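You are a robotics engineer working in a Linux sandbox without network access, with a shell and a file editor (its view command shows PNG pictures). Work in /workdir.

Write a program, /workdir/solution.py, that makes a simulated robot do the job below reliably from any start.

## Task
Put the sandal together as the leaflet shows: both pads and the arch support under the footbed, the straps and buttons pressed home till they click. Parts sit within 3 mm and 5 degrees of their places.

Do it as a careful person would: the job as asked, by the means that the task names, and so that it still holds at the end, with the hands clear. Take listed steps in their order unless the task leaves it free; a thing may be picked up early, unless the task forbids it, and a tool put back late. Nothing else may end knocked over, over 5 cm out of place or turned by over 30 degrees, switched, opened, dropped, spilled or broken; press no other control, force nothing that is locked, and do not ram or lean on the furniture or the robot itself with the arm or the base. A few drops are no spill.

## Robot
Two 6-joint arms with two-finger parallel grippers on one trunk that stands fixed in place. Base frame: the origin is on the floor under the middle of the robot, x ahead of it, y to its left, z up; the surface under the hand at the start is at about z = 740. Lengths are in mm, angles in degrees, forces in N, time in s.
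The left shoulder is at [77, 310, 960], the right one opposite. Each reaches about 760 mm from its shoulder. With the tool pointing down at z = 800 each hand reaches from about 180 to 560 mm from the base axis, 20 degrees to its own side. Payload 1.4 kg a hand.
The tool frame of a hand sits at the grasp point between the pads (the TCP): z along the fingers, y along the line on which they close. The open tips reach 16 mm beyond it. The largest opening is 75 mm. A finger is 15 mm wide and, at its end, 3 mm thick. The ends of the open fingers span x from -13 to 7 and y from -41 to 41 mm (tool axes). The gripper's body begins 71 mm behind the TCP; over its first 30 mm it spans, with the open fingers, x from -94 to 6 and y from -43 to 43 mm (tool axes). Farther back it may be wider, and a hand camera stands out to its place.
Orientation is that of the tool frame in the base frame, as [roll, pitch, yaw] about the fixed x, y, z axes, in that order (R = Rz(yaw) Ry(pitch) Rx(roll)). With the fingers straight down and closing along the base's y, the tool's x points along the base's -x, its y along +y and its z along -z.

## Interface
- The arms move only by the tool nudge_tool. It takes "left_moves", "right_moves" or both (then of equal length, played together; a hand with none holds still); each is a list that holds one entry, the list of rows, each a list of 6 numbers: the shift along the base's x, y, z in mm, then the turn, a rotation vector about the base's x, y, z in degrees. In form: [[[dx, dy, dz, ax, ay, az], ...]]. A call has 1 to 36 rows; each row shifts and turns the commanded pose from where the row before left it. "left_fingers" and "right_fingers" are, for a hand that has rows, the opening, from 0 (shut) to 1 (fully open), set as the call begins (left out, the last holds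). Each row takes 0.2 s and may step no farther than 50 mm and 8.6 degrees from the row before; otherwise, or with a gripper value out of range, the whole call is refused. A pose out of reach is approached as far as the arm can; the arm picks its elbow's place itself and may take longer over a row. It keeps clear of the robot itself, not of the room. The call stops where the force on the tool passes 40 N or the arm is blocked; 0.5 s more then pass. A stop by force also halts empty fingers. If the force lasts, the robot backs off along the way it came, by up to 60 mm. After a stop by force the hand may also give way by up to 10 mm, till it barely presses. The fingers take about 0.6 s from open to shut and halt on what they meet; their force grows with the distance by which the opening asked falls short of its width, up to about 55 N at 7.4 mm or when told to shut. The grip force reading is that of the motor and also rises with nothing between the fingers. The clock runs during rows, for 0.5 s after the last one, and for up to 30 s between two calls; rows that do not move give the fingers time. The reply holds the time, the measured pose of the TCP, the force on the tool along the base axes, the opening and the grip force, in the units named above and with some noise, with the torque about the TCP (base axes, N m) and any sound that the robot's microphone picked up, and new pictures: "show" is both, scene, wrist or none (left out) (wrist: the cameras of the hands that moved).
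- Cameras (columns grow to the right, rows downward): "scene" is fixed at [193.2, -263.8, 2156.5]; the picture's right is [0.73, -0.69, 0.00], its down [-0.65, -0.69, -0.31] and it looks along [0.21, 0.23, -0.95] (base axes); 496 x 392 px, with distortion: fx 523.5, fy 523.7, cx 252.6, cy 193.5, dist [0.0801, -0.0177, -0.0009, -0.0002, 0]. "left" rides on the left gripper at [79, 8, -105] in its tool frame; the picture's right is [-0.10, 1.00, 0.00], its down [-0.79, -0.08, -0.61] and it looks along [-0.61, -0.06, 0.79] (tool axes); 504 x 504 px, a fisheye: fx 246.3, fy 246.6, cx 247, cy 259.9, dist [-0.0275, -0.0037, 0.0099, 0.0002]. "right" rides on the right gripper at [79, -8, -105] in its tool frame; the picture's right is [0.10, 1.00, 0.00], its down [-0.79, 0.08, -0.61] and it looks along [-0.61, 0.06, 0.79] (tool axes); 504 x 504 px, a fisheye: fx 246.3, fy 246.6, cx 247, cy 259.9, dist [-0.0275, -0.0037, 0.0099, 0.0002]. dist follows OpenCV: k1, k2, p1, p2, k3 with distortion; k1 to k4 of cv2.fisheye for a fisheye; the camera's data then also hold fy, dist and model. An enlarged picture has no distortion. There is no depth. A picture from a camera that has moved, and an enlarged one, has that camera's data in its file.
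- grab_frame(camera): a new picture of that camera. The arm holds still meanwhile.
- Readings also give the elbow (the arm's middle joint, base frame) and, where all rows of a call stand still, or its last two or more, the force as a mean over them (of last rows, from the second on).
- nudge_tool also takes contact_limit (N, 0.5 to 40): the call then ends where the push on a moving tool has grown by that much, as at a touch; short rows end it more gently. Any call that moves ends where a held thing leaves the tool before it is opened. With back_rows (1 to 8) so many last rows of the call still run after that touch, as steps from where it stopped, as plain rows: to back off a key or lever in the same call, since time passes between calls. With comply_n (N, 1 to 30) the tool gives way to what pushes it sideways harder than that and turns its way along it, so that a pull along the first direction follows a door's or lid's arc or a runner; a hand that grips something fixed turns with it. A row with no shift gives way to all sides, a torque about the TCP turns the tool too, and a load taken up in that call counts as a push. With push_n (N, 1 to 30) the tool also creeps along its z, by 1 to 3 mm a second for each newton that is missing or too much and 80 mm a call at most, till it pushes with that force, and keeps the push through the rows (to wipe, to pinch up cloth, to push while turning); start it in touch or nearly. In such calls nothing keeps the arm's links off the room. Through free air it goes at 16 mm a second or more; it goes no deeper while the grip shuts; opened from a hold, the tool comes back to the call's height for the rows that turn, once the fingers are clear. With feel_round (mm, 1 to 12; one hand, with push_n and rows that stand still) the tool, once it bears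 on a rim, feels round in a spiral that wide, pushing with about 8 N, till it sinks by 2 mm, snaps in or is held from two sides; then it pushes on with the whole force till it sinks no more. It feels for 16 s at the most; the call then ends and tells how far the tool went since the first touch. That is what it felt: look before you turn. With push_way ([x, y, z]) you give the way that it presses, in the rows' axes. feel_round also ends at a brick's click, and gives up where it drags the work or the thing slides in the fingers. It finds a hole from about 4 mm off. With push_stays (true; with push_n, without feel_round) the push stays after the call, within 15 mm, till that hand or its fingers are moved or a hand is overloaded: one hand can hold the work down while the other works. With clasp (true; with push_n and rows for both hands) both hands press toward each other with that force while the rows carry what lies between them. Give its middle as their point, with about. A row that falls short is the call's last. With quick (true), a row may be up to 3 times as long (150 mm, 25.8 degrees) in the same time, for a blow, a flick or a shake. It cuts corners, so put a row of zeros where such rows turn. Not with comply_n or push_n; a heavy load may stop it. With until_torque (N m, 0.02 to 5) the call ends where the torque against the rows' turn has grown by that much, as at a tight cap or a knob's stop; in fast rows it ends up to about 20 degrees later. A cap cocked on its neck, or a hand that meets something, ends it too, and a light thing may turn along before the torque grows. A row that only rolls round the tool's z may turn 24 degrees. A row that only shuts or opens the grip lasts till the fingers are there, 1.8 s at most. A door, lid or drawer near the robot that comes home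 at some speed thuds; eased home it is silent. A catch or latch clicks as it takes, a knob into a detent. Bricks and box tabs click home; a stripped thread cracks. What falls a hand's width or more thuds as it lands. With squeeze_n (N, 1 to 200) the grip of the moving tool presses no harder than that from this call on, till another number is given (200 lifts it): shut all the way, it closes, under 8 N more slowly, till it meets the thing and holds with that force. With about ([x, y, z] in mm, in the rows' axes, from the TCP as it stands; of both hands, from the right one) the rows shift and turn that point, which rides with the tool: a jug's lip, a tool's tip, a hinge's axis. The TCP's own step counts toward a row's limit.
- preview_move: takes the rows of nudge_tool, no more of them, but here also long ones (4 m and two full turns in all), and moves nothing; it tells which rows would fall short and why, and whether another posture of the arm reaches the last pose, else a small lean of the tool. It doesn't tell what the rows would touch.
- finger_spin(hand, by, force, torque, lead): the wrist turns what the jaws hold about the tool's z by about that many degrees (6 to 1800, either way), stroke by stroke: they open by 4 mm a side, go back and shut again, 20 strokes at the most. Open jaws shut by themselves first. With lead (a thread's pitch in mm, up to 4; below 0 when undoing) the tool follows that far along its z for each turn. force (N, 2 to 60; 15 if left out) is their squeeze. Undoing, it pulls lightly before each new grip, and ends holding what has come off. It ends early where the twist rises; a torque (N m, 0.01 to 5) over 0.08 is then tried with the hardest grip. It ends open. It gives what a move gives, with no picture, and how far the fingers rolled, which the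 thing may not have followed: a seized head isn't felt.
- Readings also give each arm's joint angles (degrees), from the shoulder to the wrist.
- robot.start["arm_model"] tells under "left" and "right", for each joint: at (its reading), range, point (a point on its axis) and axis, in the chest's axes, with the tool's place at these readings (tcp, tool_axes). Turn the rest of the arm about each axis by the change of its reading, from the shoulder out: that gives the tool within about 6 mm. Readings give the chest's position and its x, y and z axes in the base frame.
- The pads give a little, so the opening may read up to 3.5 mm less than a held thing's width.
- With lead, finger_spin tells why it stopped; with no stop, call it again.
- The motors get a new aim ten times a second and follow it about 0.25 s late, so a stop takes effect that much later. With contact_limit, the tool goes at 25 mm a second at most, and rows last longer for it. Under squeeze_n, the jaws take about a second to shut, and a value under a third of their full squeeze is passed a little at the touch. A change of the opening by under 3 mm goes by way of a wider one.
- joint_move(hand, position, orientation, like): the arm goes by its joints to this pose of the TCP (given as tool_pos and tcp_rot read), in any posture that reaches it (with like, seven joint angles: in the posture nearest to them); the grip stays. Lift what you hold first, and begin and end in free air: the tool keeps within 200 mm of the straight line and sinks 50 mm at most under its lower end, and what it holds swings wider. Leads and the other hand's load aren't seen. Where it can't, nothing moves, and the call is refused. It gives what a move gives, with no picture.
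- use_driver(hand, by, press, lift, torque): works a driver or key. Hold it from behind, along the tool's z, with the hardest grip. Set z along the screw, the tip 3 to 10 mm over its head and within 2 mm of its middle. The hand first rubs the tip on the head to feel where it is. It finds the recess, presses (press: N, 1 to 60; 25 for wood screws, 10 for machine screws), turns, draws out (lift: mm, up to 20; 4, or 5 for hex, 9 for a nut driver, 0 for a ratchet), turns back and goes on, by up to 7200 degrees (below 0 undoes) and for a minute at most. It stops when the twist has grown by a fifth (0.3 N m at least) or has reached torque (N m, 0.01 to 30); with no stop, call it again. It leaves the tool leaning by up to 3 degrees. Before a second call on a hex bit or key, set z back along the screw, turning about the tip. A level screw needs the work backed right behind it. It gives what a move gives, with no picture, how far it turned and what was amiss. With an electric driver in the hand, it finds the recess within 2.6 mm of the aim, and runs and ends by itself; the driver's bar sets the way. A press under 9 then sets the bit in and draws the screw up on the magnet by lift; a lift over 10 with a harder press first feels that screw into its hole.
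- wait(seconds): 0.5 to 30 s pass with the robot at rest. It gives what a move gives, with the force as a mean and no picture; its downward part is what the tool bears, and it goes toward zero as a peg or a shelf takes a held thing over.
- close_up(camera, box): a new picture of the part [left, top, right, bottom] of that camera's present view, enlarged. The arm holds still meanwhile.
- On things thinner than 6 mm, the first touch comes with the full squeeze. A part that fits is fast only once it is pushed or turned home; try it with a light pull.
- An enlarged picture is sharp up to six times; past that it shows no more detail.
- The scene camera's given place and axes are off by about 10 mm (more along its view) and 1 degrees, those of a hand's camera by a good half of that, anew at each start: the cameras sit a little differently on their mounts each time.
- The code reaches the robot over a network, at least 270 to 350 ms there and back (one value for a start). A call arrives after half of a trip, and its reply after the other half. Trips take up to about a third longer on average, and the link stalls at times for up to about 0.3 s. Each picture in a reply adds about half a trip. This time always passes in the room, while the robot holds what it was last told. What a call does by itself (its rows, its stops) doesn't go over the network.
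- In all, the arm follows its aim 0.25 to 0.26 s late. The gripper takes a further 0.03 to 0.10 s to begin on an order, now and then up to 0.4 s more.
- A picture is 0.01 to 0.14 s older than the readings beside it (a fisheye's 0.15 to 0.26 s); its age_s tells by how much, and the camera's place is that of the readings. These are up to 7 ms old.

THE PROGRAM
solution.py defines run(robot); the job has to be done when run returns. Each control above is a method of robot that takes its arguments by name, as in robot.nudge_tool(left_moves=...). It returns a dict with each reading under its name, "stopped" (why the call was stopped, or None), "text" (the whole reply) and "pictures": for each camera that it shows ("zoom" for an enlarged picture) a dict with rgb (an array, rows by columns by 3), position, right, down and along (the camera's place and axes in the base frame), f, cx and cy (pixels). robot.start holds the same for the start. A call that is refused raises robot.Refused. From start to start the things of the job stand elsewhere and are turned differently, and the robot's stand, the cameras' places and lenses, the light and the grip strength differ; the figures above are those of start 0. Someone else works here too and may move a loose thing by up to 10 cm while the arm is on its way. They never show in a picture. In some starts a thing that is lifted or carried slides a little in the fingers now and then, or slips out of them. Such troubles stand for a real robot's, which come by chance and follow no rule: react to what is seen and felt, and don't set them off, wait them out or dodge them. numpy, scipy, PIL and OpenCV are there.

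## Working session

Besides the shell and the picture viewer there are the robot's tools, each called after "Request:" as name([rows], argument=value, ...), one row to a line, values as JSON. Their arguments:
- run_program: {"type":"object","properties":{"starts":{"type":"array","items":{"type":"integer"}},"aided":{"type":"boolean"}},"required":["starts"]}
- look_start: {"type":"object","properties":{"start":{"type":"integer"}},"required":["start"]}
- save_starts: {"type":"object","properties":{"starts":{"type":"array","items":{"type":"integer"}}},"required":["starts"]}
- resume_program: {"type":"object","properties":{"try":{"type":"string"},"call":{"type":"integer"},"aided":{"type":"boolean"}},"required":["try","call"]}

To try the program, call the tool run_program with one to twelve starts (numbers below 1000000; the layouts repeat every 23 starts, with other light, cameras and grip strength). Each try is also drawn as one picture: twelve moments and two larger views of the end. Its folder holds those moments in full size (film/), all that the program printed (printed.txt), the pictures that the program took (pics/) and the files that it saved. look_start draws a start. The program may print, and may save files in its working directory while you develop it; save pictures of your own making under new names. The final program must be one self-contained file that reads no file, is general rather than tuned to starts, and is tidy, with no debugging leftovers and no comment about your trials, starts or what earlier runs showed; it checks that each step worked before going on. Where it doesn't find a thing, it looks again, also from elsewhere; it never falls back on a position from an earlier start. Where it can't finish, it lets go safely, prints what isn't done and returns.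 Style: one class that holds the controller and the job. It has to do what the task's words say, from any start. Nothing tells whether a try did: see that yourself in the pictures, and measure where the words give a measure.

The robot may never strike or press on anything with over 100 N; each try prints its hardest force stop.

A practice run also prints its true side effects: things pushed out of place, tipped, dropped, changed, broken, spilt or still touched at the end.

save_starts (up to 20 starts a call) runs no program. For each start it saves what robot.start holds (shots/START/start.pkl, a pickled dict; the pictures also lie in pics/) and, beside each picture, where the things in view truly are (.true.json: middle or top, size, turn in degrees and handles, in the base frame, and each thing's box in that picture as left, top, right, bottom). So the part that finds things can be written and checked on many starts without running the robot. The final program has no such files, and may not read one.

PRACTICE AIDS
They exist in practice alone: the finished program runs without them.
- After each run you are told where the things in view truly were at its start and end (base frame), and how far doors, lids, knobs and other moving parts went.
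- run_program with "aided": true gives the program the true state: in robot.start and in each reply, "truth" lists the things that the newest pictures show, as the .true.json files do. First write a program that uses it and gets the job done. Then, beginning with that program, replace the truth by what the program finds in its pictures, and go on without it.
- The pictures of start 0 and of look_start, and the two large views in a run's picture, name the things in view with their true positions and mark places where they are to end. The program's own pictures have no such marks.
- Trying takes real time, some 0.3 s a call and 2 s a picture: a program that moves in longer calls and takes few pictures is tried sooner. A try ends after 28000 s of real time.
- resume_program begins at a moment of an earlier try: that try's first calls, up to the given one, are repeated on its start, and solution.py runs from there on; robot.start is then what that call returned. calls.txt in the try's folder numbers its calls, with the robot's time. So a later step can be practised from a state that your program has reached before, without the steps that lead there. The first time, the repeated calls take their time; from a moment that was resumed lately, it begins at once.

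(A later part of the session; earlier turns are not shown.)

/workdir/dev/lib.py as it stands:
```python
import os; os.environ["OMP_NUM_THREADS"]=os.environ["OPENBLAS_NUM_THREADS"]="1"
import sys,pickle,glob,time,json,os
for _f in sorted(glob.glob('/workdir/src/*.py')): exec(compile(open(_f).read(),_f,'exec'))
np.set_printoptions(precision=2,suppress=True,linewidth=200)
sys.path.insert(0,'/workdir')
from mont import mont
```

```bash
cd /workdir && sed -n 451,894p src/70_job.py
```

```text
    def inspect(self, part):
        views = []
        for _ in range(2):
            arm, q = self.vantage(part, views)
            self.travel(arm, q, FULL_OPENING)
            views.append(self.close_up(arm, apply(inv(self.tool(arm) @ arm.mount), apply(part.pose, part.middle) + ball(part.radius + 10))))
        return views

    def locate(self, part):
        """Measures where a loose part lies now, or the outsole with what is seated in it; gives the views."""
        views = self.inspect(part)
        near = distance_to(area(apply(part.pose, part.skin[:200]))) < 8
        found = fit_closely(self.whole(part), part.pose, views, np.ptp(self.heights(self.with_contents(part))[near]) < 1)
        self.note("locate", part, found)
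        if found.share < 0.45:
            part.missed.append(apply(part.pose, part.middle))
            raise RuntimeError(f"the {part.name} is not where it was seen")
        self.put(part, self.settled(part, found.pose))
        return views

    def put(self, part, pose):
        """Notes a part's pose, and so those of all that is seated in it."""
        part.pose = pose
        for other in self.steps:
            if other.seated:
                other.pose = self.outsole.pose @ other.seat

    def whole(self, part, but=None):
        """A part as it shows: the outsole with what is seated in it."""
        shown = [other for other in self.with_contents(part)[1 + 3 * self.footbed.seated:] if other is not but]
        return Record(**{**vars(part), "shape": joined([part.shape] + [placed(other.seat, other.top) for other in shown])})

    def note(self, *things):
        pass

    # ------------------------------------------------------------ planning

    def efforts(self, part, poses, arm, grips, openings, room=None):
        """What it costs a hand to hold a part in each of the poses, by each grip, turned by each symmetry."""
        local = part.folds[None] @ grips[:, None]
        costs = np.full((len(poses), *local.shape[:2]), np.inf)
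        lowest = (poses[:, 2, :] @ (local @ np.c_[HAND[::9], np.ones(len(HAND[::9]))].T)).min(-1)
        at = np.nonzero(np.moveaxis(lowest, -1, 0) > TABLE)
        tools, openings = poses[at[0]] @ local[at[1:]], np.minimum(openings[at[1]], FULL_OPENING)
        cost = np.zeros(len(tools))
        stages = tools, tools @ shift(-APPROACH * Z), raised(tools, APPROACH * 0.7)
        for stage in stages:
            ok = cost < np.inf
            cost[ok] += strain(self.joints_for(arm, stage[ok], exact=len(tools) < 20000)) / 2 if ok.any() else 0
        for stage in stages[:2] if room is not None else ():
            ok = cost < np.inf
            cost[ok] += crowding(room, stage[ok], openings[ok])
        costs[at] = cost
        return costs

    def resting(self, part, spots, count, heights):
        """The poses at these spots in which a part lies level on the table or a board, with room round it."""
        poses = postures(part, count)
        outlines = apply(poses, part.skin[:150]) * [1, 1, 0]
        kernel = np.ones((11, 11))
        high, low = cv2.dilate(heights, kernel), cv2.erode(np.where(self.table_top(), heights, 0), kernel)
        under = cells(spots[:, None, None] + outlines)
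        top = high[under].max(-1)
        spot, posture = np.nonzero((top - low[under].min(-1) < 1) & (top < BOARD_TOP + 1))
        return shift(spots[spot] * [1, 1, 0] + np.outer(top[spot, posture], Z)) @ poses[posture]

    def stopovers(self, part, reserved=None):
        """Poses for setting a part down: near each hand and between both, away from other things."""
        heights = self.heights(self.with_contents(part))
        if reserved is not None:
            heights[reserved] = 1000
        spots = np.argwhere(self.table_top()[::8, ::8]) * 8 * CELL + MAP_CORNER
        poses = self.resting(part, np.c_[spots, np.zeros(len(spots))], 12, heights)
        middles = apply(poses, part.middle)[:, :2].round()
        spare = distance_to(heights > BOARD_TOP + 1)[cells(middles)] - part.radius
        reach = [np.abs(np.linalg.norm(middles - arm.base[:2, 3], axis=1) - 350) for arm in self.arms]
        taken = np.zeros(len(poses), bool)
        for cost in *reach, np.maximum(*reach):
            cost = cost + 1.5 * np.maximum(0, 70 - spare)
            for _ in range(3 if len(poses) else 0):
                distance = np.linalg.norm(middles - middles[cost.argmin()], axis=1)
                taken |= distance < 2
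                cost = np.where(distance < 45, np.inf, cost)
        return poses[taken]

    def prospects(self, part, goals, costs, seating, reserved=None):
        """Where a held part may go, what the rest of its way costs from there, and so from each grip of each hand."""
        places = np.concatenate([goals, self.stopovers(part, reserved)])
        rooms = [self.room(arm, [part]) for arm in self.arms]
        efforts = np.stack([self.efforts(part, places, arm, part.grips, part.widths + LEEWAY, room).min(-1) for arm, room in zip(self.arms, rooms)], 1)
        at_goals, at_stops = efforts[:len(goals)], efforts[len(goals):]
        onward = (at_goals + costs[:, None, None]).min(0, initial=np.inf) + seating
        for _ in range(3):
            rest = (at_stops + onward).min((1, 2)) + REGRIP
            onward = np.minimum(onward, (at_stops + rest[:, None, None]).min(0, initial=np.inf))
        ways = part.ways
        picks = np.array([self.efforts(part, part.pose[None], arm, ways.poses, ways.openings, room)[0] for arm, room in zip(self.arms, rooms)])
        return Record(places=places, rest=np.r_[costs, rest], goals=len(goals), picks=picks + (onward[:, ways.grip] + ways.costs)[..., None],
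                      ease=(picks + ways.costs[:, None]).min())

    def best_pull(self, part):
        """The cheapest way to draw a sole within reach: its cost, the hand, the hook and the sole's shift."""
        best, heights = (np.inf, None, None, None), self.heights(self.with_contents(part))
        fixed, points = self.ground(), apply(part.pose, part.skin[:400])
        underside = points[part.skin[:400, 2] < 0.5, 2].max()
        for arm in self.arms:
            room, inward = self.room(arm, [part]), unit((arm.base - part.pose)[:3, 3] * [1, 1, 0])
            usable = part.hooks.ways @ part.pose[:3, :3].T @ inward > 0.5
            hooks = part.hooks.poses[usable]
            broadside = part.pose[:3, 1] * np.sign(part.pose[:3, 1] @ inward)
            for way in [apply(about(Z, a), unit(broadside * [1, 1, 0])) * d for a in (-20, 0, 20) for d in (45, 70, 100) if len(hooks)]:
                swept = cells(points + np.linspace(0, 1, 11)[:, None, None] * way)
                bumps = [(layer[swept] > np.maximum(layer[swept][0], underside) + 4).mean() for layer in (fixed, heights)]
                end = shift(way) @ part.pose
                costs = self.efforts(part, np.array([part.pose, end]), arm, hooks, np.zeros(len(hooks)), room).sum(0)[:, 0] + part.hooks.costs[usable]
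                picks = self.efforts(part, end[None], arm, part.ways.poses, part.ways.openings, room)[0, :, 0] + part.ways.costs
                cost = costs.min() + min(picks.min(), 40) + 1000 * bumps[0] + 40 * bumps[1] ** 0.5 + norm(way) / 100
                best = min(best, (cost, arm, hooks[costs.argmin()], way), key=lambda option: option[0])
        return best

    def work_places(self):
        """Poses for the outsole, the present one first; what the steps cost at each, and how near each part lies."""
        spots = np.argwhere(self.table_top()[::12, ::12]) * 12 * CELL + MAP_CORNER
        reach = np.array([np.linalg.norm(spots - arm.base[:2, 3], axis=1) for arm in self.arms])
        spots = spots[(reach.max(0) < 680) & (reach.min(0) < 520)]
        poses = np.concatenate([self.outsole.pose[None], self.resting(self.outsole, np.c_[spots, np.zeros(len(spots))], 24, self.ground())])
        outlines = cells(apply(poses, self.outsole.skin[:300]))
        costs, distances = np.zeros(len(poses)), []
        for part in self.to_do():
            distance = distance_to(area(apply(part.pose, part.skin[:200])))[outlines].min(-1)
            distance[0] = max(distance[0], 12)
            costs += np.where(distance < 12, 2 * REGRIP, 0.6 * REGRIP * np.clip(1 - distance / (40 + 40 * part.clicks), 0, 1))
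            distances.append(distance)
        for part in self.to_do():
            usable = np.flatnonzero(part.seating < np.inf)[::2 if len(part.folds) < 3 else 3]
            few, grips = Record(folds=part.folds[::1 + len(part.folds) // 12]), (part.grips[usable], part.widths[usable])
            picks = np.array([self.efforts(few, part.pose[None], arm, *grips)[0].min(-1) for arm in self.arms])
            picks = np.minimum(picks - min(picks.min(), 100), REGRIP) + part.seating[usable]
            for some in np.array_split(np.flatnonzero(costs < np.inf), 1 + len(poses) // 300):
                seats = raised(poses[some] @ part.seat, part.entry)
                seating = np.stack([self.efforts(few, seats, arm, *grips).min(-1) for arm in self.arms], 1) + picks
                costs[some] += np.minimum(seating.min((1, 2)), 100)
        return poses, costs, np.array(distances).T

    # ------------------------------------------------------------ handling

    def measure_grip(self, arm, views, others=()):
        """Corrects where the held part lies in the hand. It may have slid, or lie as in one of the other grips."""
        part = arm.held
        views = [make_view(view.cam, arm.mount, mask=view.mask) for view in views]
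        shape = placed(inv(arm.grip), self.whole(part).shape)
        found = fit(shape, np.eye(4), views, (3, 2, 1.5, 1, 0.7), (1.5, 0.4, 1.5, 1.5, 3, 1.5))
        if found.share < 0.8:
            slides = moved(np.eye(4), np.vstack([np.zeros(6), np.kron([[1], [-1]], np.diag([6, 0, 6, 0, 12, 0])[::2])]))
            other = best_of(fit(shape, T, views, (6, 4, 3, 2, 1.5, 1, 0.7), (4, 1, 4, 4, 12, 4), 140)
                            for T in (*slides, *(inv(grip) @ arm.grip for grip in others)))
            found = other if other.share > max(found.share + 0.1, 0.6) else found
        self.note("grip", part, found)
        if found.share < 0.3:
            raise RuntimeError(f"the {part.name} does not lie in the hand as it should")
        arm.grip = inv(found.pose @ inv(arm.grip))

    def come_to(self, part, arm, tool, opening):
        """Brings the hand to the pose tool on a part; gives the part's pose as this hand saw it from near by."""
        way = (part.pose @ tool)[:3, 2]
        self.travel(arm, self.joints_for(arm, part.pose @ tool @ shift(-(APPROACH + 5) * Z)), opening)
        self.close_in(arm, part.pose @ tool @ shift(-APPROACH * Z), way)
        view = self.look_at(arm, surroundings(part, part.pose))
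        found = fit_nearby(self.whole(part), view)
        self.note("pregrasp", part, found)
        if found.share < 0.45:
            raise RuntimeError(f"the {part.name} is not where it was seen")
        for _ in range(2):
            self.close_in(arm, found.pose @ tool @ shift(-20 * Z), way)
        self.glide(arm, found.pose @ tool, 3.5)
        return found.pose

    def pull(self, part, arm, hook, way):
        """Draws a sole along the table with shut fingers."""
        self.come_to(part, arm, hook, 0)
        self.note("hooked", part, Record(way=way.round()))
        self.glide(arm, shift(way + 8 * unit(way) - part.hooks.dip * Z) @ self.tool(arm), 6)
        self.glide(arm, shift(-8 * unit(way)) @ self.tool(arm))
        self.glide(arm, raised(self.tool(arm), APPROACH))
        self.put(part, shift(way) @ part.pose)

    def pick(self, part, arm, k, fold):
        """Takes a part in way number k, turned by a symmetry, and lifts it. Another time, another grip comes first."""
        tool, opening, number = fold @ part.ways.poses[k], part.ways.openings[k], part.ways.grip[k]
        reached = inv(self.come_to(part, arm, tool, opening)) @ self.tool(arm)
        part.ways.costs += 1.5 * (part.ways.grip == number)
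        self.set_fingers(arm, 0)
        self.note("closed", part, Record(off=gap(reached, tool).round(1), opening=opening))
        if not max(part.widths[number] - 6, 1.5) < self.width(arm) < opening - 2.5:
            self.withdraw(arm, opening)
            raise RuntimeError(f"the fingers have missed the {part.name}")
        arm.held, arm.span, arm.picked_at = part, self.width(arm), self.tool(arm)
        plain = fold @ part.grips[number]
        arm.grip = plain @ shift(apply(inv(plain) @ reached, PAD_MIDDLE) * [1, 0, 1] - PAD_MIDDLE)
        self.glide(arm, raised(self.tool(arm), APPROACH))
        self.measure_grip(arm, [self.look_at(arm, surroundings(part, self.held_pose(arm)))],
                          [reached, moved(reached, gap(arm.grip, reached) / 2)])

    def held_pose(self, arm):
        return self.tool(arm) @ inv(arm.grip)

    def withdraw(self, arm, opening):
        arm.held = None
        self.set_fingers(arm, opening)
        self.glide(arm, self.tool(arm) @ shift(-APPROACH * Z), 7)

    def let_go(self, arm):
        self.withdraw(arm, self.width(arm) + LEEWAY)

    def set_down(self, arm, pose):
        part = arm.held
        self.travel(arm, self.joints_for(arm, raised(pose, 28) @ arm.grip))
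        self.close_in(arm, raised(pose, 20) @ arm.grip)
        self.measure_grip(arm, [self.look_at(arm, surroundings(part, self.held_pose(arm)))])
        self.close_in(arm, raised(pose, 10) @ arm.grip)
        self.press(arm, 6, 9)
        self.note("down", part, Record(pose=pose))
        self.put(part, self.settled(part, self.held_pose(arm)))
        self.let_go(arm)

    def aim(self, arm, work, reaches):
        """Looks at the held part and its seat together; gives the outsole's pose as this hand sees it."""
        part, views = arm.held, [self.picture(arm)]
        if part is not self.footbed:
            points = np.vstack([surroundings(part, self.held_pose(arm)), surroundings(part, work @ part.seat)])
            views.append(self.close_up(arm, apply(inv(views[0].pose), points)))
        self.measure_grip(arm, views)
        for view in views:
            view.blockers = [apply(inv(view.pose) @ self.held_pose(arm), part.shape.V)[part.shape.triangles]]
        found = fit(self.whole(self.outsole).shape, work, views, reaches, (6, 6, 3, 1, 1, 3), 400)
        self.note("aim", part, found)
        if found.share < 0.35:
            raise RuntimeError("the outsole is not where it was seen")
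        return found.pose

    def hover(self, arm, pose, tolerance):
        """Brings the held part to a pose, again and again till the joints happen to stop near enough."""
        feet = arm.held.skin[arm.held.skin[:, 2] < 3][:60]
        for count in range(12):
            self.close_in(arm, pose @ arm.grip)
            off = apply(self.held_pose(arm), feet) - apply(pose, feet)
            if np.linalg.norm(off[:, :2], axis=1).max() < tolerance * (1 + count / 6) and abs(off[:, 2].mean()) < 2.5:
                return

    def click_home(self, arm, entered):
        """Presses a part that has entered its place harder and harder till it clicks; tells whether it has."""
        for force in 18, 25, 30:
            if entered and not self.clicked:
                self.press(arm, force, 6)
                self.note("pushed", arm.held, Record(pose=self.outsole.pose @ arm.held.seat))
        self.press(arm, 8, 4)
        return self.clicked

    def seat(self, arm, fold):
        """Puts the held part into its place on the outsole, and presses it home."""
        part, work = arm.held, self.outsole.pose

        def over(height):
            return raised(work @ part.seat @ fold, part.entry + height)

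        self.travel(arm, self.joints_for(arm, over(26) @ arm.grip))
        self.close_in(arm, over(18) @ arm.grip)
        if part is not self.footbed:
            work = self.aim(arm, work, (8, 6, 4, 3, 2, 1.5, 1, 0.7))
        for _ in range(4):
            self.close_in(arm, over(6) @ arm.grip)
            work = self.aim(arm, work, (6, 4, 3, 2, 1.5, 1, 0.7))
            self.hover(arm, over(4), part.tolerance)
            self.note("ready", part, Record(pose=over(-part.entry)))
            self.clicked = False
            self.press(arm, 8, 7)
            self.note("touch", part, Record(pose=over(-part.entry)))
            off = (self.held_pose(arm) - over(0))[:3, 3]
            entered = off[2] < -0.67 * part.entry and norm(off[:2]) < 10
            home = self.click_home(arm, entered) if part.clicks else entered
            if home:
                part.seated = True
                self.put(self.outsole, shift([*work[:2, 3], self.outsole.pose[2, 3]]) @ about(Z, heading(work[:3, 0])))
                self.let_go(arm)
                return self.check(part, work, [self.look_at(arm, surroundings(part, work @ part.seat))])
            self.glide(arm, raised(self.tool(arm), (over(14) @ arm.grip - self.tool(arm))[2, 3]), 5)
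            arm.samples = 0
        raise RuntimeError(f"the {part.name} does not go into its place")

    def misfit(self, part, work, view):
        """How far a view shows a seated part from its place, across the line of sight."""
        rest = self.whole(self.outsole, part).shape
        view.blockers = [apply(inv(view.pose) @ work @ part.seat, part.top.V)[part.top.triangles]]
        work = fit(rest, work, [view], (6, 4, 3, 2, 1.5, 1, 0.7), (4, 4, 3, 1, 1, 2), 400)
        view.blockers = [apply(inv(view.pose) @ work.pose, rest.V)[rest.triangles]] * part.clicks
        found = best_of((fit(part.top, T, [view], (3, 2, 1.5, 1, 0.7), (2, 2)) for T in jogged(work.pose @ part.seat, 3)), 0.7)
        seen, due = (apply(inv(view.pose) @ T, part.top.V) for T in (found.pose, work.pose @ part.seat))
        off = np.linalg.norm(np.cross(seen, unit(due)), axis=1).mean()
        self.note("check", part, Record(off=off, share=found.share, work=work.share))
        return off if found.share > 0.5 else np.inf

    def check(self, part, work, views):
        """Makes sure that a part sits in its place; where the views leave a doubt, it looks from elsewhere."""
        def in_place(views):
            return min(self.misfit(part, work, view) for view in views) < (5 if part.clicks else 2)

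        if not in_place(views) and not in_place(self.inspect(part)):
            part.seated = False
            raise RuntimeError(f"the {part.name} does not sit in its place")

    def has_dropped_in(self, part, views):
        """Whether a part that needs no click already lies in its place."""
        near = norm((part.pose - self.outsole.pose @ part.seat)[:2, 3]) < 12
        return near and not part.clicks and max(self.misfit(part, self.outsole.pose, view) for view in views) < 1.5

    def carry(self, arm, plan, seating):
        """Chooses among the places of a plan for the held part; gives its pose there and whether that is a goal.

        Where none can be reached with this grip, the part goes back to where it was.
        """
        part = arm.held
        efforts = self.efforts(part, plan.places, arm, arm.grip[None], np.array([arm.span + LEEWAY]), self.room(arm))[:, 0] + plan.rest[:, None]
        efforts[:plan.goals] += seating
        if efforts.min(initial=np.inf) == np.inf:
            return self.settled(part, arm.picked_at @ inv(arm.grip)), False
        place, fold = np.unravel_index(efforts.argmin(), efforts.shape)
        self.note("place", part, Record(place=place, goals=plan.goals, cost=efforts.min()))
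        return plan.places[place] @ part.folds[fold], place < plan.goals

    def bring(self, part, goals=None, costs=None, reserved=None):
        """Takes a part to one of the goals, or else into its seat. Where the grip has to change, it is set down on the way."""
        seating = part.seating if goals is None else np.zeros(len(part.grips))
        to_seat = goals is None
        if to_seat:
            goals, costs = raised(self.outsole.pose @ part.seat, part.entry)[None], np.zeros(1)
        for _ in range(5):
            views = self.locate(part)
            if to_seat and self.has_dropped_in(part, views):
                part.seated = True
                return self.put(self.outsole, self.outsole.pose)
            plan = self.prospects(part, goals, costs, seating, reserved)
            hand, k, fold = np.unravel_index(plan.picks.argmin(), plan.picks.shape)
            self.note("plan", part, Record(hand=hand, k=k, cost=plan.picks.min(), ease=plan.ease, skew=part.ways.costs[k]))
            if part.hooks and (plan.ease > PULL or plan.picks.min() == np.inf):
                cost, *pull = self.best_pull(part)
                self.note("pull", part, Record(cost=cost))
                if cost < plan.ease + 1.5 * PULL:
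                    self.pull(part, *pull)
                    continue
            if plan.picks.min() == np.inf:
                raise RuntimeError(f"no hand reaches the {part.name}")
            arm = self.arms[hand]
            self.pick(part, arm, k, part.folds[fold])
            pose, arrived = self.carry(arm, plan, seating[part.ways.grip[k]])
            if arrived and to_seat:
                return self.seat(arm, inv(goals[0]) @ pose)
            self.set_down(arm, pose)
            if arrived:
                return None
        raise RuntimeError(f"the {part.name} does not get any nearer to its place")

    def to_do(self):
        return [part for part in self.steps if not part.seated]

    def place_outsole(self):
        """Brings the outsole to where the hands can work on it, clearing that place first.

        It stays where it is while a loose part lies on it, and a sandal half done is less readily moved.
        """
        for _ in range(6):
            poses, costs, distances = self.work_places()
            best = costs.argmin()
            self.note("work", self.outsole, Record(pose=poses[best], cost=costs[best], stay=costs[0]))
            outline = area(apply(self.outsole.pose, self.outsole.skin))
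            laden = any(outline[cells(apply(part.pose, part.middle))] for part in self.to_do())
            if laden or costs[0] < costs[best] + REGRIP * (1 + 2 * self.footbed.seated):
                return
            if distances[best].min() < 12:
                reserved = distance_to(area(apply(poses[best], self.outsole.skin))) < 60
                part = self.to_do()[distances[best].argmin()]
                goals = self.stopovers(part, reserved)
                self.bring(part, goals, np.zeros(len(goals)), reserved)
            else:
                free = np.argsort(np.where(distances.min(1) < 12, np.inf, costs))[:60]
                self.bring(self.outsole, poses[free], costs[free])
                return

    def review(self):
        """Measures where the outsole lies, and makes sure that the topmost of its parts are still in place."""
        views = self.locate(self.outsole)
        for part in self.steps:
            if part.seated and not any(other.seated and part.name in other.covers for other in self.steps):
                self.check(part, self.outsole.pose, views)

    def put_aside(self, arm):
        """Sets the held part down well away from the outsole, in case that has been moved."""
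        part = arm.held
        places = self.stopovers(part, distance_to(area(apply(self.outsole.pose, self.outsole.skin))) < 60)
        self.set_down(arm, self.carry(arm, Record(places=places, rest=np.zeros(len(places)), goals=0), 0)[0])

    def free_hands(self):
        """Takes the hands out of whatever they were doing, setting down what they hold."""
        for arm in self.arms:
            if not arm.parked and self.outsole.pose is not None:
                self.start_afresh(arm)
                self.drive(arm, self.joint_path(arm, [self.lifted(arm, arm.goal, 20, 0)]))
            if arm.held:
                self.put_aside(arm)

    def assemble(self):
        self.survey()
        if self.to_do():
            self.place_outsole()
        self.review()
        for part in self.to_do():
            self.bring(part)
        self.review()

    def attempt(self, *actions):
        """Does the actions in turn; tells whether they went without a setback."""
        try:
            for action in actions:
                action()
        except self.setbacks as setback:
            print(f"Setback: {setback}.")
            return False
        return True

    def retire(self):
        self.free_hands()
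        for arm in self.arms:
            self.park(arm)

    def run(self):
        done = any(self.attempt(self.free_hands, self.assemble) for _ in range(ATTEMPTS))
        any(self.attempt(self.retire) for _ in range(3))
        if done:
            print("The sandal is put together.")
        else:
            print("Not done:", ", ".join(part.name for part in self.to_do()) or "the last look at the sandal")


def run(robot):
    SandalJob(robot).run()
```

```bash
cd /workdir && cat dev/hook.py dev/ed.py dev/n.sh
```

```text
# dev harness: logs views and states
exec(open('/workdir/dev/lib.py').read())
import copy,traceback
def snap(j):
    return dict(arms=[dict(errors=a.errors,mount=a.mount,grey=a.grey,grip=a.grip,held=a.held and a.held.name,parked=a.parked,lag=a.lag,sag=a.sag,goal=a.goal,samples=a.samples,span=a.span) for a in j.arms],
      parts=[{k:v for k,v in vars(p).items() if k in('pose','seated')} for p in j.parts+j.boards+[j.leaflet]],sockets=j.sockets,
      readings={k:v for k,v in j.readings.items() if k not in('pictures','truth')})
def restore(j,s):
    for a,d in zip(j.arms,s['arms']): vars(a).update(d); a.held=next((p for p in j.parts if p.name==d['held']),None)
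    for p,d in zip(j.parts+j.boards+[j.leaflet],s['parts']): vars(p).update(d)
    j.sockets=s['sockets']; j.readings=s['readings']
class Spy:
    def __init__(s,robot,job): s.robot=robot; s.job=job; s.start=robot.start; s.Refused=robot.Refused; s.n=0
    def __getattr__(s,name):
        def call(**k):
            r=getattr(s.robot,name)(**k); s.n+=1
            s.job.log.append(dict(kind='call',name=name,call=s.n,args=k,by=[f.name for f in traceback.extract_stack()[-6:-1]],reply={a:b for a,b in r.items() if a!='pictures'}))
            if r.get('stopped') or r.get('heard'): say('     #%d'%s.n,r.get('stopped') or '',r.get('heard') or '')
            return r
        return call
def say(*a): print(*a,file=open('notes.txt','a'))
def fmt(v,n=1): return '['+' '.join('%.*f'%(n,x) for x in v)+']'
class Dev(SandalJob):
    def __init__(s,robot): s.log=[]; s.tag=''; s.npic=0; super().__init__(Spy(robot,s))
    def view(s,arm,cam):
        v=super().view(arm,cam); c={k:x for k,x in cam.items() if k!='rgb'}
        s.log.append(dict(kind='view',hand=arm.hand,cam=c,n=s.npic,call=s.robot.n,state=snap(s),by=[f.name for f in traceback.extract_stack()[-6:-1]],tag=s.tag)); s.npic+=1; return v
    def note(s,kind,part,f=None):
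        f=f or Record(); s.log.append(dict(kind=kind,state=snap(s),part=part.name,found={k:v for k,v in vars(f).items()},call=s.robot.n)); o=''
        arm=next((a for a in s.arms if a.held),None) or next((a for a in s.arms if not a.parked),s.arms[0])
        if kind in('locate','pregrasp'): o='d'+fmt(gap(f.pose@shift(part.middle),part.pose@shift(part.middle)))+' tilt %.0f'%angle(f.pose[:3,2],Z)
        elif kind=='grip': o=fmt(gap(f.pose,np.eye(4)))
        elif kind=='aim': o=fmt(gap(f.pose@part.seat,s.outsole.pose@part.seat))
        elif kind=='closed': o='w %.1f'%s.width(arm)
        elif kind=='work': o=fmt(f.pose[:3,3],0)
        elif 'pose' in vars(f) and arm.held: o=fmt(gap(s.tool(arm)@inv(arm.grip),f.pose))+' F'+fmt(s.readings[arm.hand+'_force'],0)
        say('#%d %s %s %s'%(s.robot.n,part.name[:4] if 'button' not in part.name else 'b'+part.name[14:17],kind,o),*('%s=%.2f'%(k,v) if isinstance(v,float) else '%s=%s'%(k,v) for k,v in vars(f).items() if k not in('pose','information','drift','hits')))
    def dump(s): pickle.dump((s.robot.start,s.log),open('log.pkl','wb'))
def load(run):
    d=glob.glob(f'/workdir/runs/{run}')[0]; st,log=pickle.load(open(d+'/log.pkl','rb')); j=SandalJob(Record(start=st,Refused=KeyError))
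    files=[f for f in sorted(glob.glob(d+'/pics/*.png'),key=lambda f:int(os.path.basename(f).split('_')[0])) if not os.path.basename(f).startswith('000_')]
    for e in log:
        if e['kind']=='view': e['file']=files[e['n']-sum(x['kind']=='view' for x in log)]
    return j,log
def getview(j,e,state=None):
    restore(j,state or e['state']); j.readings=e['state']['readings']
    return j.view(j.arms[HANDS.index(e['hand'])],dict(e['cam'],rgb=cv2.imread(e['file'])[:,:,::-1].copy()))
def bgr(v,g=1.3): return np.clip(v.cam['rgb'][:,:,::-1]*float(g),0,255).astype('uint8').copy()
def dots(a,v,P,col=(0,255,0),r=14):
    for u in project(v.cam,apply(inv(v.pose),P)):
        if np.abs(u).max()<2000: cv2.circle(a,(int(u[0]*16+.5),int(u[1]*16+.5)),r,col,-1,cv2.LINE_AA,4)
    return a
def outline(a,v,shape,T,col=(255,0,255),n=150,r=16):
    P=contour(shape,inv(v.pose)@T,v,n).P
    return dots(a,v,apply(T,P),col,r) if len(P) else a
def truth(s):
    out=[]
    for s2 in (s%23,s%23+23):
      for f in glob.glob(f'/workdir/shots/{s2}/pics/*.true.json'):
        for t in json.load(open(f))['things']:
            if not any(u['name']==t['name'] and norm(np.subtract(u['centre'],t['centre']))<15 for u in out): out.append(t)
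    return out
def gauge(j,tr):
    A=[];B=[]
    for b in j.boards:
        t=min([t for t in tr if 'board' in t['name']],key=lambda t:norm(t['centre']-b.pose[:3,3])); A.append(t['centre'][:2]+[749]); B.append(b.pose[:3,3])
    A=np.array(A);B=np.array(B); W=shift(B.mean(0))@about(Z,heading(B[1]-B[0])-heading(A[1]-A[0]))@shift(-A.mean(0))
    for t in tr: t['c']=apply(W,t['centre']); t['y']=t['yaw']+heading(W[:3,0])
    return W
def match(part,tr):
    return min([t for t in tr if part.name.split()[0] in t['name'] and 'board' not in t['name']],key=lambda t:norm(t['c']-apply(part.pose,part.middle)))
class Ed:
    def __init__(s,p): s.p='/workdir/'+p; s.s=open(s.p).read()
    def sub(s,a,b):
        assert s.s.count(a)>=1,a
        s.s=s.s.replace(a,b); return s
    def cut(s,a,b,new):
        assert s.s.count(a)==1,a
        i=s.s.index(a); k=s.s.index(b,i+1) if b else len(s.s); s.s=s.s[:i]+new+s.s[k:]; return s
    def save(s): open(s.p,'w').write(s.s)
#!/bin/bash
# n.sh RUN LO HI [pattern]
awk -v lo=$2 -v hi=$3 '{n=substr($1,2)+0; if(n>=lo&&n<=hi) print}' /workdir/runs/*$1/notes.txt | grep -E "${4:-.}" | grep -v -E "${5:- find }" | sed 's/share=/s/; s/ -0\.0/ 0/g; s/ 0\.0/ 0/g' | cut -c1-125
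```

```bash
cd /workdir && ls runs | tail -20 && cat dev/lib.py && cat dev/t_v.py && cat dev/t_am.py && cat dev/t_chk2.py && cat dev/t_dz.py
```

```text
022_start161
022_start170
022_start171
022_start173
022_start179
022_start181
022_start185
022_start188
023_start173
024_start208
024_start209
024_start211
024_start216
024_start217
024_start219
024_start227
024_start229
025_start229
026_start229
027_start219
import os; os.environ["OMP_NUM_THREADS"]=os.environ["OPENBLAS_NUM_THREADS"]="1"
import sys,pickle,glob,time,json,os
for _f in sorted(glob.glob('/workdir/src/*.py')): exec(compile(open(_f).read(),_f,'exec'))
np.set_printoptions(precision=2,suppress=True,linewidth=200)
sys.path.insert(0,'/workdir')
from mont import mont
exec(open('/workdir/dev/hook.py').read())
ims=[]
for spec in sys.argv[1:]:
    run,calls=spec.split(':'); j,log=load(run)
    for c in map(int,calls.split(',')):
        e=[x for x in log if x['kind']=='view' and x['call']<=c][-1]; v=getview(j,e); a=bgr(v,1.8); cv2.putText(a,'%s #%d'%(run[-3:],e['call']),(5,25),0,.8,(0,255,0),2); ims.append(a)
mont(ims,'/workdir/pics/a.png',min(len(ims),3 if len(ims)<7 else 4),400)
exec(open('/workdir/dev/t_hand.py').read().split("if __name__")[0])
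cases=[]
for run in '021_start164','021_start166','021_start174','021_start176','022_start161','022_start173':
    for c in grabs(run,'arch'):
        for e,vs,tr in c.events[:3]:
            v=getview(c.j,vs[-1],e['state']); arm=v.arm
            if e['call']!=133: cases.append((make_view(v.cam,arm.mount,mask=v.mask),e['found']['pose']@inv(arm.grip)))
def score(L=66,Wd=22,r=7.5,top=1.5,bot=1,H=14):
    sh=solid(WHITISH, prism(oblong(L, Wd, r), [(H, top), (H-top, 0), (bot, 0), (0, bot)]))
    fs=[fit(sh,T,[v],(1.5,1,.7,.7),(3,5)) for v,T in cases]
    return np.mean([f.share for f in fs]),fs
best=dict(L=66,Wd=22,r=7.5,top=1.5,bot=1,H=14); s0,_=score(**best); print(s0)
for rnd in range(2):
  for k,d in dict(r=1,top=.4,bot=.4,Wd=.3,H=.5).items():
    for sg in 1,-1:
        while True:
            t=dict(best); t[k]+=sg*d/(1+rnd)
            if t[k]<0.05 or t['r']>10.9: break
            s,_=score(**t)
            if s>s0+.003: best,s0=t,s; print('%.3f'%s,best)
            else: break
print(fmt([f.share for f in score(**best)[1]],2))
exec(open('/workdir/dev/t_chk.py').read().split("if __name__")[0])
for d in sorted(sum((glob.glob('/workdir/runs/'+r) for r in sys.argv[1:]),[])):
    run=os.path.basename(d)
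    for j,e,part,views,work,tr in checks(run):
        R=[]; j.note=lambda k,p,f:R.append(f)
        for v in views: j.misfit(part,work,v)
        key='button' if 'button' in part.name else part.name[:4]
        z=sorted([t for t in tr if key in t['name'] and 'board' not in t['name']],key=lambda t:norm(t['centre']-apply(work@part.seat,part.middle)))[:1]
        print(run[-3:],e['call'],part.name[:4],'old %.1f %.2f |'%(e['found']['off'],e['found']['share']),' '.join('%.1f s%.2f w%.2f'%(f.off,f.share,f.work) for f in R),[(t['centre'][2],t['tilt']) for t in z])
exec(open('/workdir/dev/hook.py').read())
SE={'heel':753,'arch':753,'ball':753,'foot':760.5,'toe ':776,'midd':785,'inst':792,'bmid':822,'bins':836}
R={}
for d in sorted(sum((glob.glob('/workdir/runs/'+r) for r in sys.argv[1:]),[])):
    run=os.path.basename(d); j,log=load(run); calls={x['call']:x for x in log if x['kind']=='call'}
    for e in log:
        if e['kind'] in('aim','touch'):
            restore(j,e['state']); arm=next(a for a in j.arms if a.held); part=arm.held
            if j.outsole.pose[2,3]>742: continue
            k='b'+part.name[14:17] if 'button' in part.name else part.name[:4]
            seat=e['found']['pose']@part.seat if e['kind']=='aim' else e['found']['pose']
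            H=j.held_pose(arm); tr=[t for t in calls[e['call']]['reply'].get('truth') or [] if ('button' if k[0]=='b' and k!='ball' else k) in t['name'] and 'board' not in t['name']]
            if not tr or e['found'].get('share',1)<0.5: continue
            t=min(tr,key=lambda t:norm(t['centre']-apply(H,part.middle)))
            if t['tilt']>4: continue
            R.setdefault((k,e['kind']),[]).append((run[-3:],(apply(H,part.middle)-apply(seat,part.middle))[2]-(t['centre'][2]-SE[k]),t['centre'][2]-SE[k]))
for k,v in R.items():
    a=np.array([x[1] for x in v]); print(k,len(a),'mean %.1f sd %.1f min %.1f max %.1f'%(a.mean(),a.std(),a.min(),a.max()),'' if k[1]=='aim' else 'true heights '+fmt([x[2] for x in v],0))
```

```bash
cd /workdir && grep -n "bmid" runs/024_start219/notes.txt | head -3; awk '/bmid/{f=1} f' runs/024_start219/notes.txt | grep -v " find " | sed -n 1,60p | cut -c1-140; cat runs/024_start219/printed.txt
```

```text
9:#40 bmid find  score=0.48 at=[523.  70. 742.]
27:#94 bmid find  score=0.40 at=[524.  68. 739.]
45:#148 bmid find  score=0.49 at=[522.  70. 741.]
#40 outs survey 
#40 outs work [474 36 740] cost=34.72 stay=395.70
#45 outs locate d[3.8 -1.1 -3.6 -1.1 -1.5 -0.5] tilt 1 share=0.97
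#45 outs plan  hand=0 k=0 cost=inf ease=inf skew=8.70
#45 outs pull  cost=15.27
#49 outs pregrasp d[0.2 2.5 -4.8 -0.2 0.8 0.1] tilt 1 share=0.70
#52 outs hooked  way=[-100.   -2.    0.]
#60 outs locate d[5.6 -4.7 3.0 0.5 -0.0 5.9] tilt 0 share=0.07
#94 outs survey 
#94 outs work [474 36 740] cost=34.91 stay=383.75
#99 outs locate d[3.4 -0.4 -3.7 -0.2 -1.3 0.1] tilt 1 share=0.96
#99 outs plan  hand=0 k=0 cost=inf ease=inf skew=8.70
#99 outs pull  cost=13.71
#103 outs pregrasp d[-0.4 1.4 -4.5 -0.1 0.7 0.1] tilt 1 share=0.74
#106 outs hooked  way=[-70.   0.   0.]
#113 outs locate d[2.0 8.6 4.2 -9.4 53.8 -4.9] tilt 55 share=0.13
#148 outs survey 
#148 outs work [474 36 740] cost=34.78 stay=131.75
#153 outs locate d[3.6 -0.4 -3.8 -0.7 -1.3 -0.3] tilt 1 share=0.95
#153 outs plan  hand=1 k=323 cost=50.88 ease=13.32 skew=10.35
#153 outs pull  cost=12.85
#157 outs pregrasp d[1.9 -0.3 -3.7 0.1 0.7 -0.1] tilt 1 share=0.78
#160 outs hooked  way=[-45.   1.   0.]
#167 outs locate d[5.2 5.0 -6.1 -2.2 -58.2 -2.2] tilt 58 share=0.18
#202 outs survey 
#202 outs work [474 -12 740] cost=36.75 stay=111.70
#207 outs locate d[3.2 -1.5 -3.7 -0.3 -1.5 -0.0] tilt 1 share=0.96
#207 outs plan  hand=1 k=61 cost=50.21 ease=4.98 skew=3.01
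#211 outs pregrasp d[2.3 3.2 -1.8 0.0 0.4 0.0] tilt 1 share=0.75
#215 outs closed w 67.2 off=[ 0.7  0.3 -0.5 -0.2  0.1 -0.1] opening=75.00
#217 outs grip [-0.6 -0.0 1.6 0.8 -0.1 1.2] share=0.79
#217 outs place  place=4 goals=60 cost=45.23
#220 outs grip [0.1 -0.1 0.1 0.0 0.1 0.2] share=0.70
#222 outs down [-0.4 -0.0 1.8 -0.1 -0.2 -0.1] F[1 1 -8]
#228 outs locate d[1.6 2.0 -1.1 -0.0 0.2 -0.1] tilt 0 share=0.96
#232 heel locate d[4.4 0.6 -5.8 0.1 -3.3 -0.6] tilt 0 share=0.99
#232 heel plan  hand=1 k=5 cost=0.00 ease=0.00 skew=0.00
#235 heel pregrasp d[0.8 2.9 -0.4 0.2 -0.3 -0.6] tilt 0 share=0.98
#239 heel closed w 32.4 off=[-0.6  0.9  0.8  0.1  0.2 -0.1] opening=43.98
#241 heel grip [-0.1 -0.1 0.3 -0.4 0.5 0.1] share=0.87
#241 heel place  place=0 goals=1 cost=0.00
#245 heel grip [-0.1 -0.0 0.2 -0.0 0.2 0.1] share=0.85
#245 heel aim [0.2 0.6 -0.0 1.4 -0.2 -0.4] share=0.72
#248 heel grip [0.0 -0.0 0.1 -0.0 -0.2 0.2] share=0.83
#248 heel aim [0.6 -0.2 0.8 0.7 0.1 0.1] share=0.87
#249 heel ready [0.5 0.0 9.7 0.2 -0.1 -0.0] F[-1 -1 3]
#250 heel touch [0.3 -0.7 -2.3 0.2 0.1 -0.2] F[-1 -1 14]
#253 heel check  off=0.82 share=1.00 work=0.93
#258 arch locate d[3.1 1.8 -0.0 33.1 -100.1 29.4] tilt 15 share=0.95
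#258 arch plan  hand=0 k=514 cost=3.98 ease=0.00 skew=0.00
#261 arch pregrasp d[1.0 0.7 -0.9 0.0 1.2 0.2] tilt 15 share=1.00
#265 arch closed w 20.8 off=[-1.1 -0.6  1.5  0.2 -0.2 -0.1] opening=32.20
#267 arch grip [-0.8 -0.4 -0.9 -0.3 -0.1 -0.6] share=0.96
#267 arch place  place=0 goals=1 cost=3.87
#271 arch grip [-0.0 -0.1 0.1 -0.0 -0.0 -0.0] share=0.93
#271 arch aim [-0.5 -5.9 -0.2 0.5 0.6 0.3] share=0.63
#274 arch grip [-0.0 -0.0 0.1 0.0 0.0 -0.0] share=0.94
#274 arch aim [-0.2 -7.0 0.6 0.1 0.4 0.3] share=0.65
#277 arch ready [-0.2 -0.2 9.1 0.2 -0.1 0.1] F[0 1 3]
#278 arch touch [2.8 1.5 -1.7 0.8 -1.0 0.6] F[-4 2 9]
Setback: the outsole is not where it was seen.
Setback: the outsole is not where it was seen.
Setback: the outsole is not where it was seen.
Setback: the button of the middle strap does not go into its place.
Setback: the right hand does not get where it should.
Setback: the instep strap has come loose.
Setback: the middle strap does not sit in its place.
Setback: the outsole is not where it was seen.
Not done: instep strap, button of the middle strap, button of the instep strap
```

```bash
cd /workdir && awk '/bmid locate/{f=1} f' runs/024_start219/notes.txt | grep -v " find " | sed -n 1,50p | cut -c1-140; cat dev/t_tr.py
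```

```text
#420 bmid locate d[4.2 -1.0 -2.3 -0.5 7.4 1.4] tilt 0 share=0.90
#420 bmid plan  hand=1 k=73 cost=7.07 ease=2.11 skew=0.00
#424 bmid pregrasp d[-1.7 2.7 -1.6 1.4 -1.0 2.3] tilt 2 share=0.89
#428 bmid closed w 18.8 off=[ 2.9  2.1  2.2  0.5 -0.6  0.1] opening=29.99
#430 bmid grip [-0.6 0.0 1.1 0.3 2.4 -0.2] share=0.90
#430 bmid place  place=0 goals=1 cost=2.25
#434 bmid grip [-0.2 -0.0 0.4 -0.0 -0.1 0.1] share=0.87
#434 bmid aim [-3.6 -0.2 -2.6 -0.1 0.4 0.5] share=0.74
#437 bmid grip [-0.0 -0.0 0.2 -0.1 -0.2 0.0] share=0.75
#437 bmid aim [-4.1 -0.0 -1.5 -0.1 0.2 0.6] share=0.63
#439 bmid ready [0.9 -0.4 7.3 0.1 0.0 -0.1] F[-8 -4 1]
     #440  snap, pop
#440 bmid touch [1.4 0.2 -3.2 0.3 0.1 -0.5] F[-1 -2 12]
#441 bmid pushed [-1.4 0.5 -6.2 0.7 0.1 -0.1] F[-6 -5 20]
#442 bmid pushed [2.1 1.2 -7.3 1.0 -0.7 -0.4] F[-7 -6 24]
#443 bmid pushed [5.5 1.2 -13.3 1.2 -1.3 -0.7] F[-7 -8 27]
#448 bmid grip [-1.6 -0.9 -0.7 -3.2 5.1 2.6] share=0.87
#448 bmid aim [-5.2 -1.1 -1.7 0.8 0.5 0.7] share=0.57
#450 bmid ready [-0.2 -0.1 9.2 -0.0 0.0 0.2] F[0 0 3]
#451 bmid touch [2.2 0.6 5.8 0.8 -0.5 -0.6] F[-3 -4 9]
#456 bmid grip [-0.6 -0.3 0.3 -0.9 3.3 0.7] share=0.86
#456 bmid aim [-6.5 -2.1 -3.6 1.3 0.1 0.2] share=0.44
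#458 bmid ready [0.2 0.5 8.7 0.1 0.0 0.3] F[-1 -3 8]
#459 bmid touch [2.4 1.5 8.4 0.6 -0.5 -0.1] F[-2 -3 10]
#464 bmid grip [-0.9 -0.0 0.2 -0.2 4.9 0.0] share=0.91
#464 bmid aim [-6.0 -2.5 -3.5 0.6 0.6 0.2] share=0.59
#466 bmid ready [0.9 0.2 10.7 0.4 -0.2 0.0] F[-1 -2 6]
#467 bmid touch [6.4 2.0 8.9 1.1 -1.5 -0.8] F[-3 -3 11]
#470 bmid place  place=0 goals=0 cost=3.80
#473 bmid place  place=0 goals=0 cost=3.80
     #474  pop
#475 bmid place  place=0 goals=0 cost=3.80
#478 bmid grip [6.3 -0.6 -4.5 -1.5 -25.4 2.3] share=0.93
#480 bmid down [3.2 3.0 5.8 0.6 -1.0 -0.5] F[-1 -1 7]
#516 outs survey 
#516 outs work [457 -102 742] cost=8.36 stay=8.36
#520 outs locate d[-0.8 -0.6 -8.2 -1.1 -0.3 0.3] tilt 1 share=0.60
#520 toe  check  off=1.40 share=0.98 work=0.61
#520 toe  check  off=2.18 share=0.95 work=0.54
#520 midd check  off=1.79 share=0.21 work=0.78
#520 midd check  off=4.02 share=0.26 work=0.76
#525 midd check  off=3.88 share=0.12 work=0.64
#525 midd check  off=4.09 share=0.11 work=0.74
#559 outs survey 
#559 outs work [426 108 740] cost=27.83 stay=28.94
#563 outs locate d[0.3 -1.4 -8.9 -2.2 -1.2 -0.3] tilt 1 share=0.77
#563 toe  check  off=1.02 share=0.91 work=0.76
#563 toe  check  off=1.27 share=0.95 work=0.70
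#567 midd locate d[2.8 2.0 -7.5 0.1 -0.0 0.0] tilt 90 share=0.90
#567 midd plan  hand=0 k=633 cost=18.27 ease=0.00 skew=0.00
exec(open('/workdir/dev/hook.py').read())
run,key,lo,hi=sys.argv[1:5]; j,log=load(run); last=None
for x in log:
    if x['kind']=='call' and int(lo)<=x['call']<=int(hi):
        t=[(t['centre'],t['yaw'],t['tilt']) for t in x['reply'].get('truth') or [] if key in t['name'] and 'board' not in t['name']]
        if t and t!=last: print(x['call'],x['by'][-3:-1],t); last=t
```

```bash
cd /workdir && python dev/t_tr.py 024_start219 midd 400 520 | cut -c1-150; python dev/t_tr.py 024_start219 outs 400 520 | cut -c1-150;  python dev/t_v.py 024_start219:436,437,447,448,455,456
```

```text
400 ['pick', 'set_fingers'] [([523.0, -102.0, 785.0], 0.0, 0)]
440 ['seat', 'press'] [([523.0, -102.0, 785.0], 0.0, 1)]
441 ['click_home', 'press'] [([524.0, -102.0, 785.0], 0.0, 2)]
442 ['click_home', 'press'] [([526.0, -102.0, 786.0], 0.0, 5)]
443 ['click_home', 'press'] [([528.0, -102.0, 786.0], 0.0, 10)]
444 ['click_home', 'press'] [([528.0, -102.0, 787.0], 0.0, 10)]
445 ['glide', 'drive'] [([518.0, -104.0, 798.0], 0.0, 9)]
446 ['close_in', 'drive'] [([506.0, -107.0, 791.0], 2.0, 11)]
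449 ['close_in', 'drive'] [([517.0, -103.0, 797.0], 2.0, 3)]
450 ['close_in', 'drive'] [([520.0, -103.0, 796.0], 2.0, 2)]
451 ['seat', 'press'] [([522.0, -103.0, 794.0], 3.0, 4)]
452 ['click_home', 'press'] [([522.0, -102.0, 794.0], 3.0, 4)]
453 ['glide', 'drive'] [([519.0, -105.0, 799.0], 2.0, 5)]
454 ['close_in', 'drive'] [([520.0, -106.0, 797.0], 5.0, 5)]
456 ['seat', 'aim'] [([521.0, -106.0, 797.0], 6.0, 5)]
457 ['close_in', 'drive'] [([518.0, -106.0, 795.0], 9.0, 3)]
458 ['close_in', 'drive'] [([520.0, -104.0, 795.0], 10.0, 3)]
459 ['seat', 'press'] [([522.0, -103.0, 795.0], 11.0, 3)]
460 ['click_home', 'press'] [([523.0, -102.0, 795.0], 12.0, 3)]
461 ['glide', 'drive'] [([516.0, -104.0, 796.0], 12.0, 5)]
462 ['close_in', 'drive'] [([514.0, -106.0, 793.0], 12.0, 6)]
463 ['seat', 'aim'] [([514.0, -105.0, 793.0], 12.0, 6)]
464 ['seat', 'aim'] [([514.0, -105.0, 793.0], 12.0, 7)]
465 ['close_in', 'drive'] [([513.0, -108.0, 793.0], 11.0, 6)]
466 ['close_in', 'drive'] [([521.0, -106.0, 797.0], 14.0, 5)]
467 ['seat', 'press'] [([527.0, -104.0, 796.0], 21.0, 5)]
469 ['glide', 'drive'] [([519.0, -107.0, 798.0], 21.0, 7)]
470 ['free_hands', 'drive'] [([522.0, -106.0, 820.0], 21.0, 6)]
471 ['follow_route', 'drive'] [([383.0, 55.0, 775.0], 33.0, 22)]
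472 ['close_in', 'drive'] [([385.0, 56.0, 775.0], 33.0, 26)]
473 ['free_hands', 'drive'] [([365.0, 39.0, 774.0], 36.0, 32)]
474 ['follow_route', 'drive'] [([324.0, 2.0, 751.0], -147.0, 90)]
475 ['free_hands', 'drive'] [([323.0, 2.0, 751.0], 7.0, 90)]
400 ['pick', 'set_fingers'] [([483.0, -102.0, 749.0], 1.0, 0)]
440 ['seat', 'press'] [([483.0, -102.0, 749.0], 0.0, 0)]
445 ['glide', 'drive'] [([481.0, -102.0, 749.0], 1.0, 0)]
471 ['follow_route', 'drive'] [([466.0, -98.0, 749.0], 3.0, 0)]
```

View /workdir/pics/a.png

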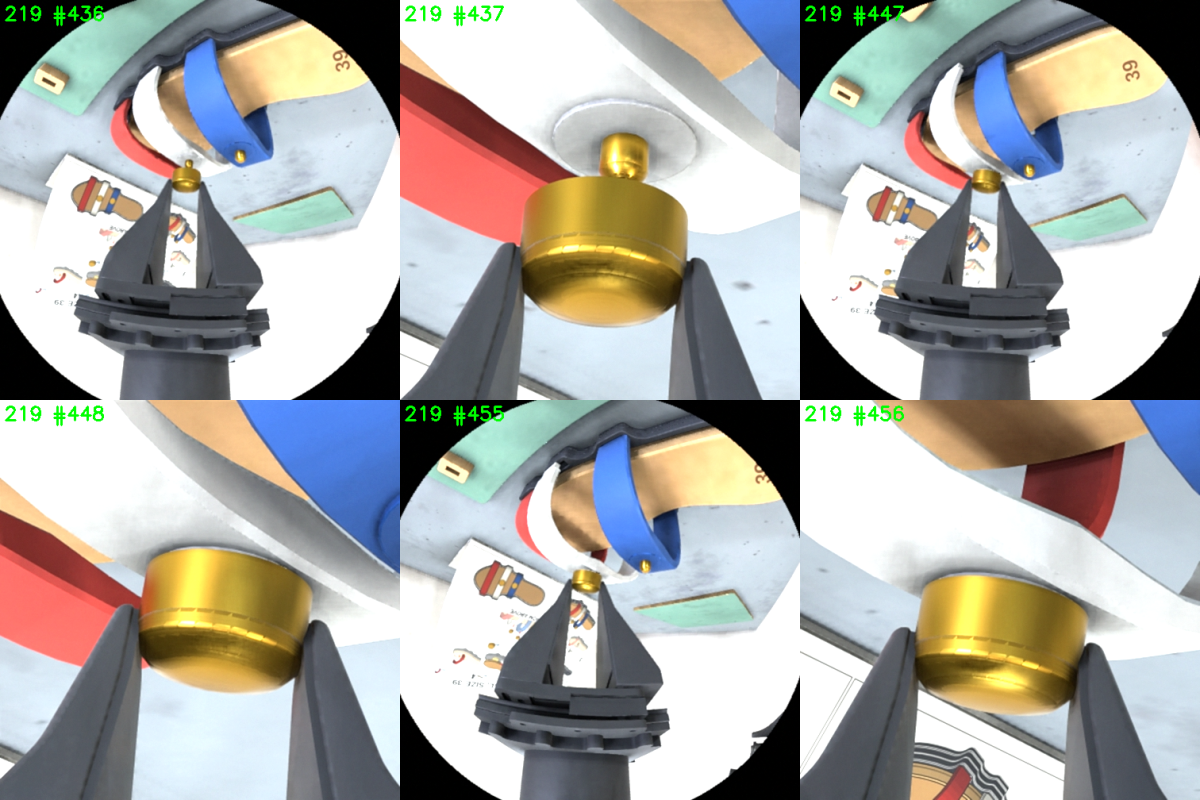

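```bash
cd /workdir && grep -B2 -A1 "pop" runs/0*/notes.txt | cut -c6-150 | head -70; echo; grep -h -B1 -A1 "snap" runs/02*/notes.txt runs/01[5-9]*/notes.txt | grep -E "bmid|bins" | grep -E "touch|pushed" | cut -c1-100
```

```text
024_start219/notes.txt-#437 bmid aim [-4.1 -0.0 -1.5 -0.1 0.2 0.6] share=0.63
024_start219/notes.txt-#439 bmid ready [0.9 -0.4 7.3 0.1 0.0 -0.1] F[-8 -4 1]
024_start219/notes.txt:     #440  snap, pop
024_start219/notes.txt-#440 bmid touch [1.4 0.2 -3.2 0.3 0.1 -0.5] F[-1 -2 12]

024_start219/notes.txt-#470 bmid place  place=0 goals=0 cost=3.80
024_start219/notes.txt-#473 bmid place  place=0 goals=0 cost=3.80
024_start219/notes.txt:     #474  pop
024_start219/notes.txt-#475 bmid place  place=0 goals=0 cost=3.80

#281 bmid touch [-1.1 -0.0 0.1 0.0 0.1 -0.2] F[4 2 13]
#356 bins touch [1.2 -2.3 -0.2 -1.2 -1.0 0.3] F[-4 -2 9]
#340 bmid touch [-0.5 0.5 0.6 0.0 0.1 -0.3] F[2 0 11]
#516 bins touch [-0.2 0.6 0.2 0.4 -0.1 -0.3] F[-3 -4 9]
#379 bmid touch [0.4 1.1 1.1 0.5 -0.1 0.0] F[-9 -7 9]
#409 bins touch [0.6 -0.9 0.1 -0.4 -0.5 -0.0] F[-4 -4 9]
#579 bmid touch [0.0 0.0 0.8 0.1 -0.2 0.0] F[2 -2 10]
#580 bmid pushed [0.5 -6.0 -7.7 -0.9 0.3 149.6] F[-1 0 20]
#398 bmid touch [0.5 -2.0 -1.2 -0.6 -0.6 -0.3] F[3 2 11]
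#424 bins touch [0.3 -0.1 -2.1 0.4 -0.1 -0.2] F[3 -0 13]
#440 bmid touch [1.4 0.2 -3.2 0.3 0.1 -0.5] F[-1 -2 12]grep: runs/01[5-9]*/notes.txt: No such file or directory
```

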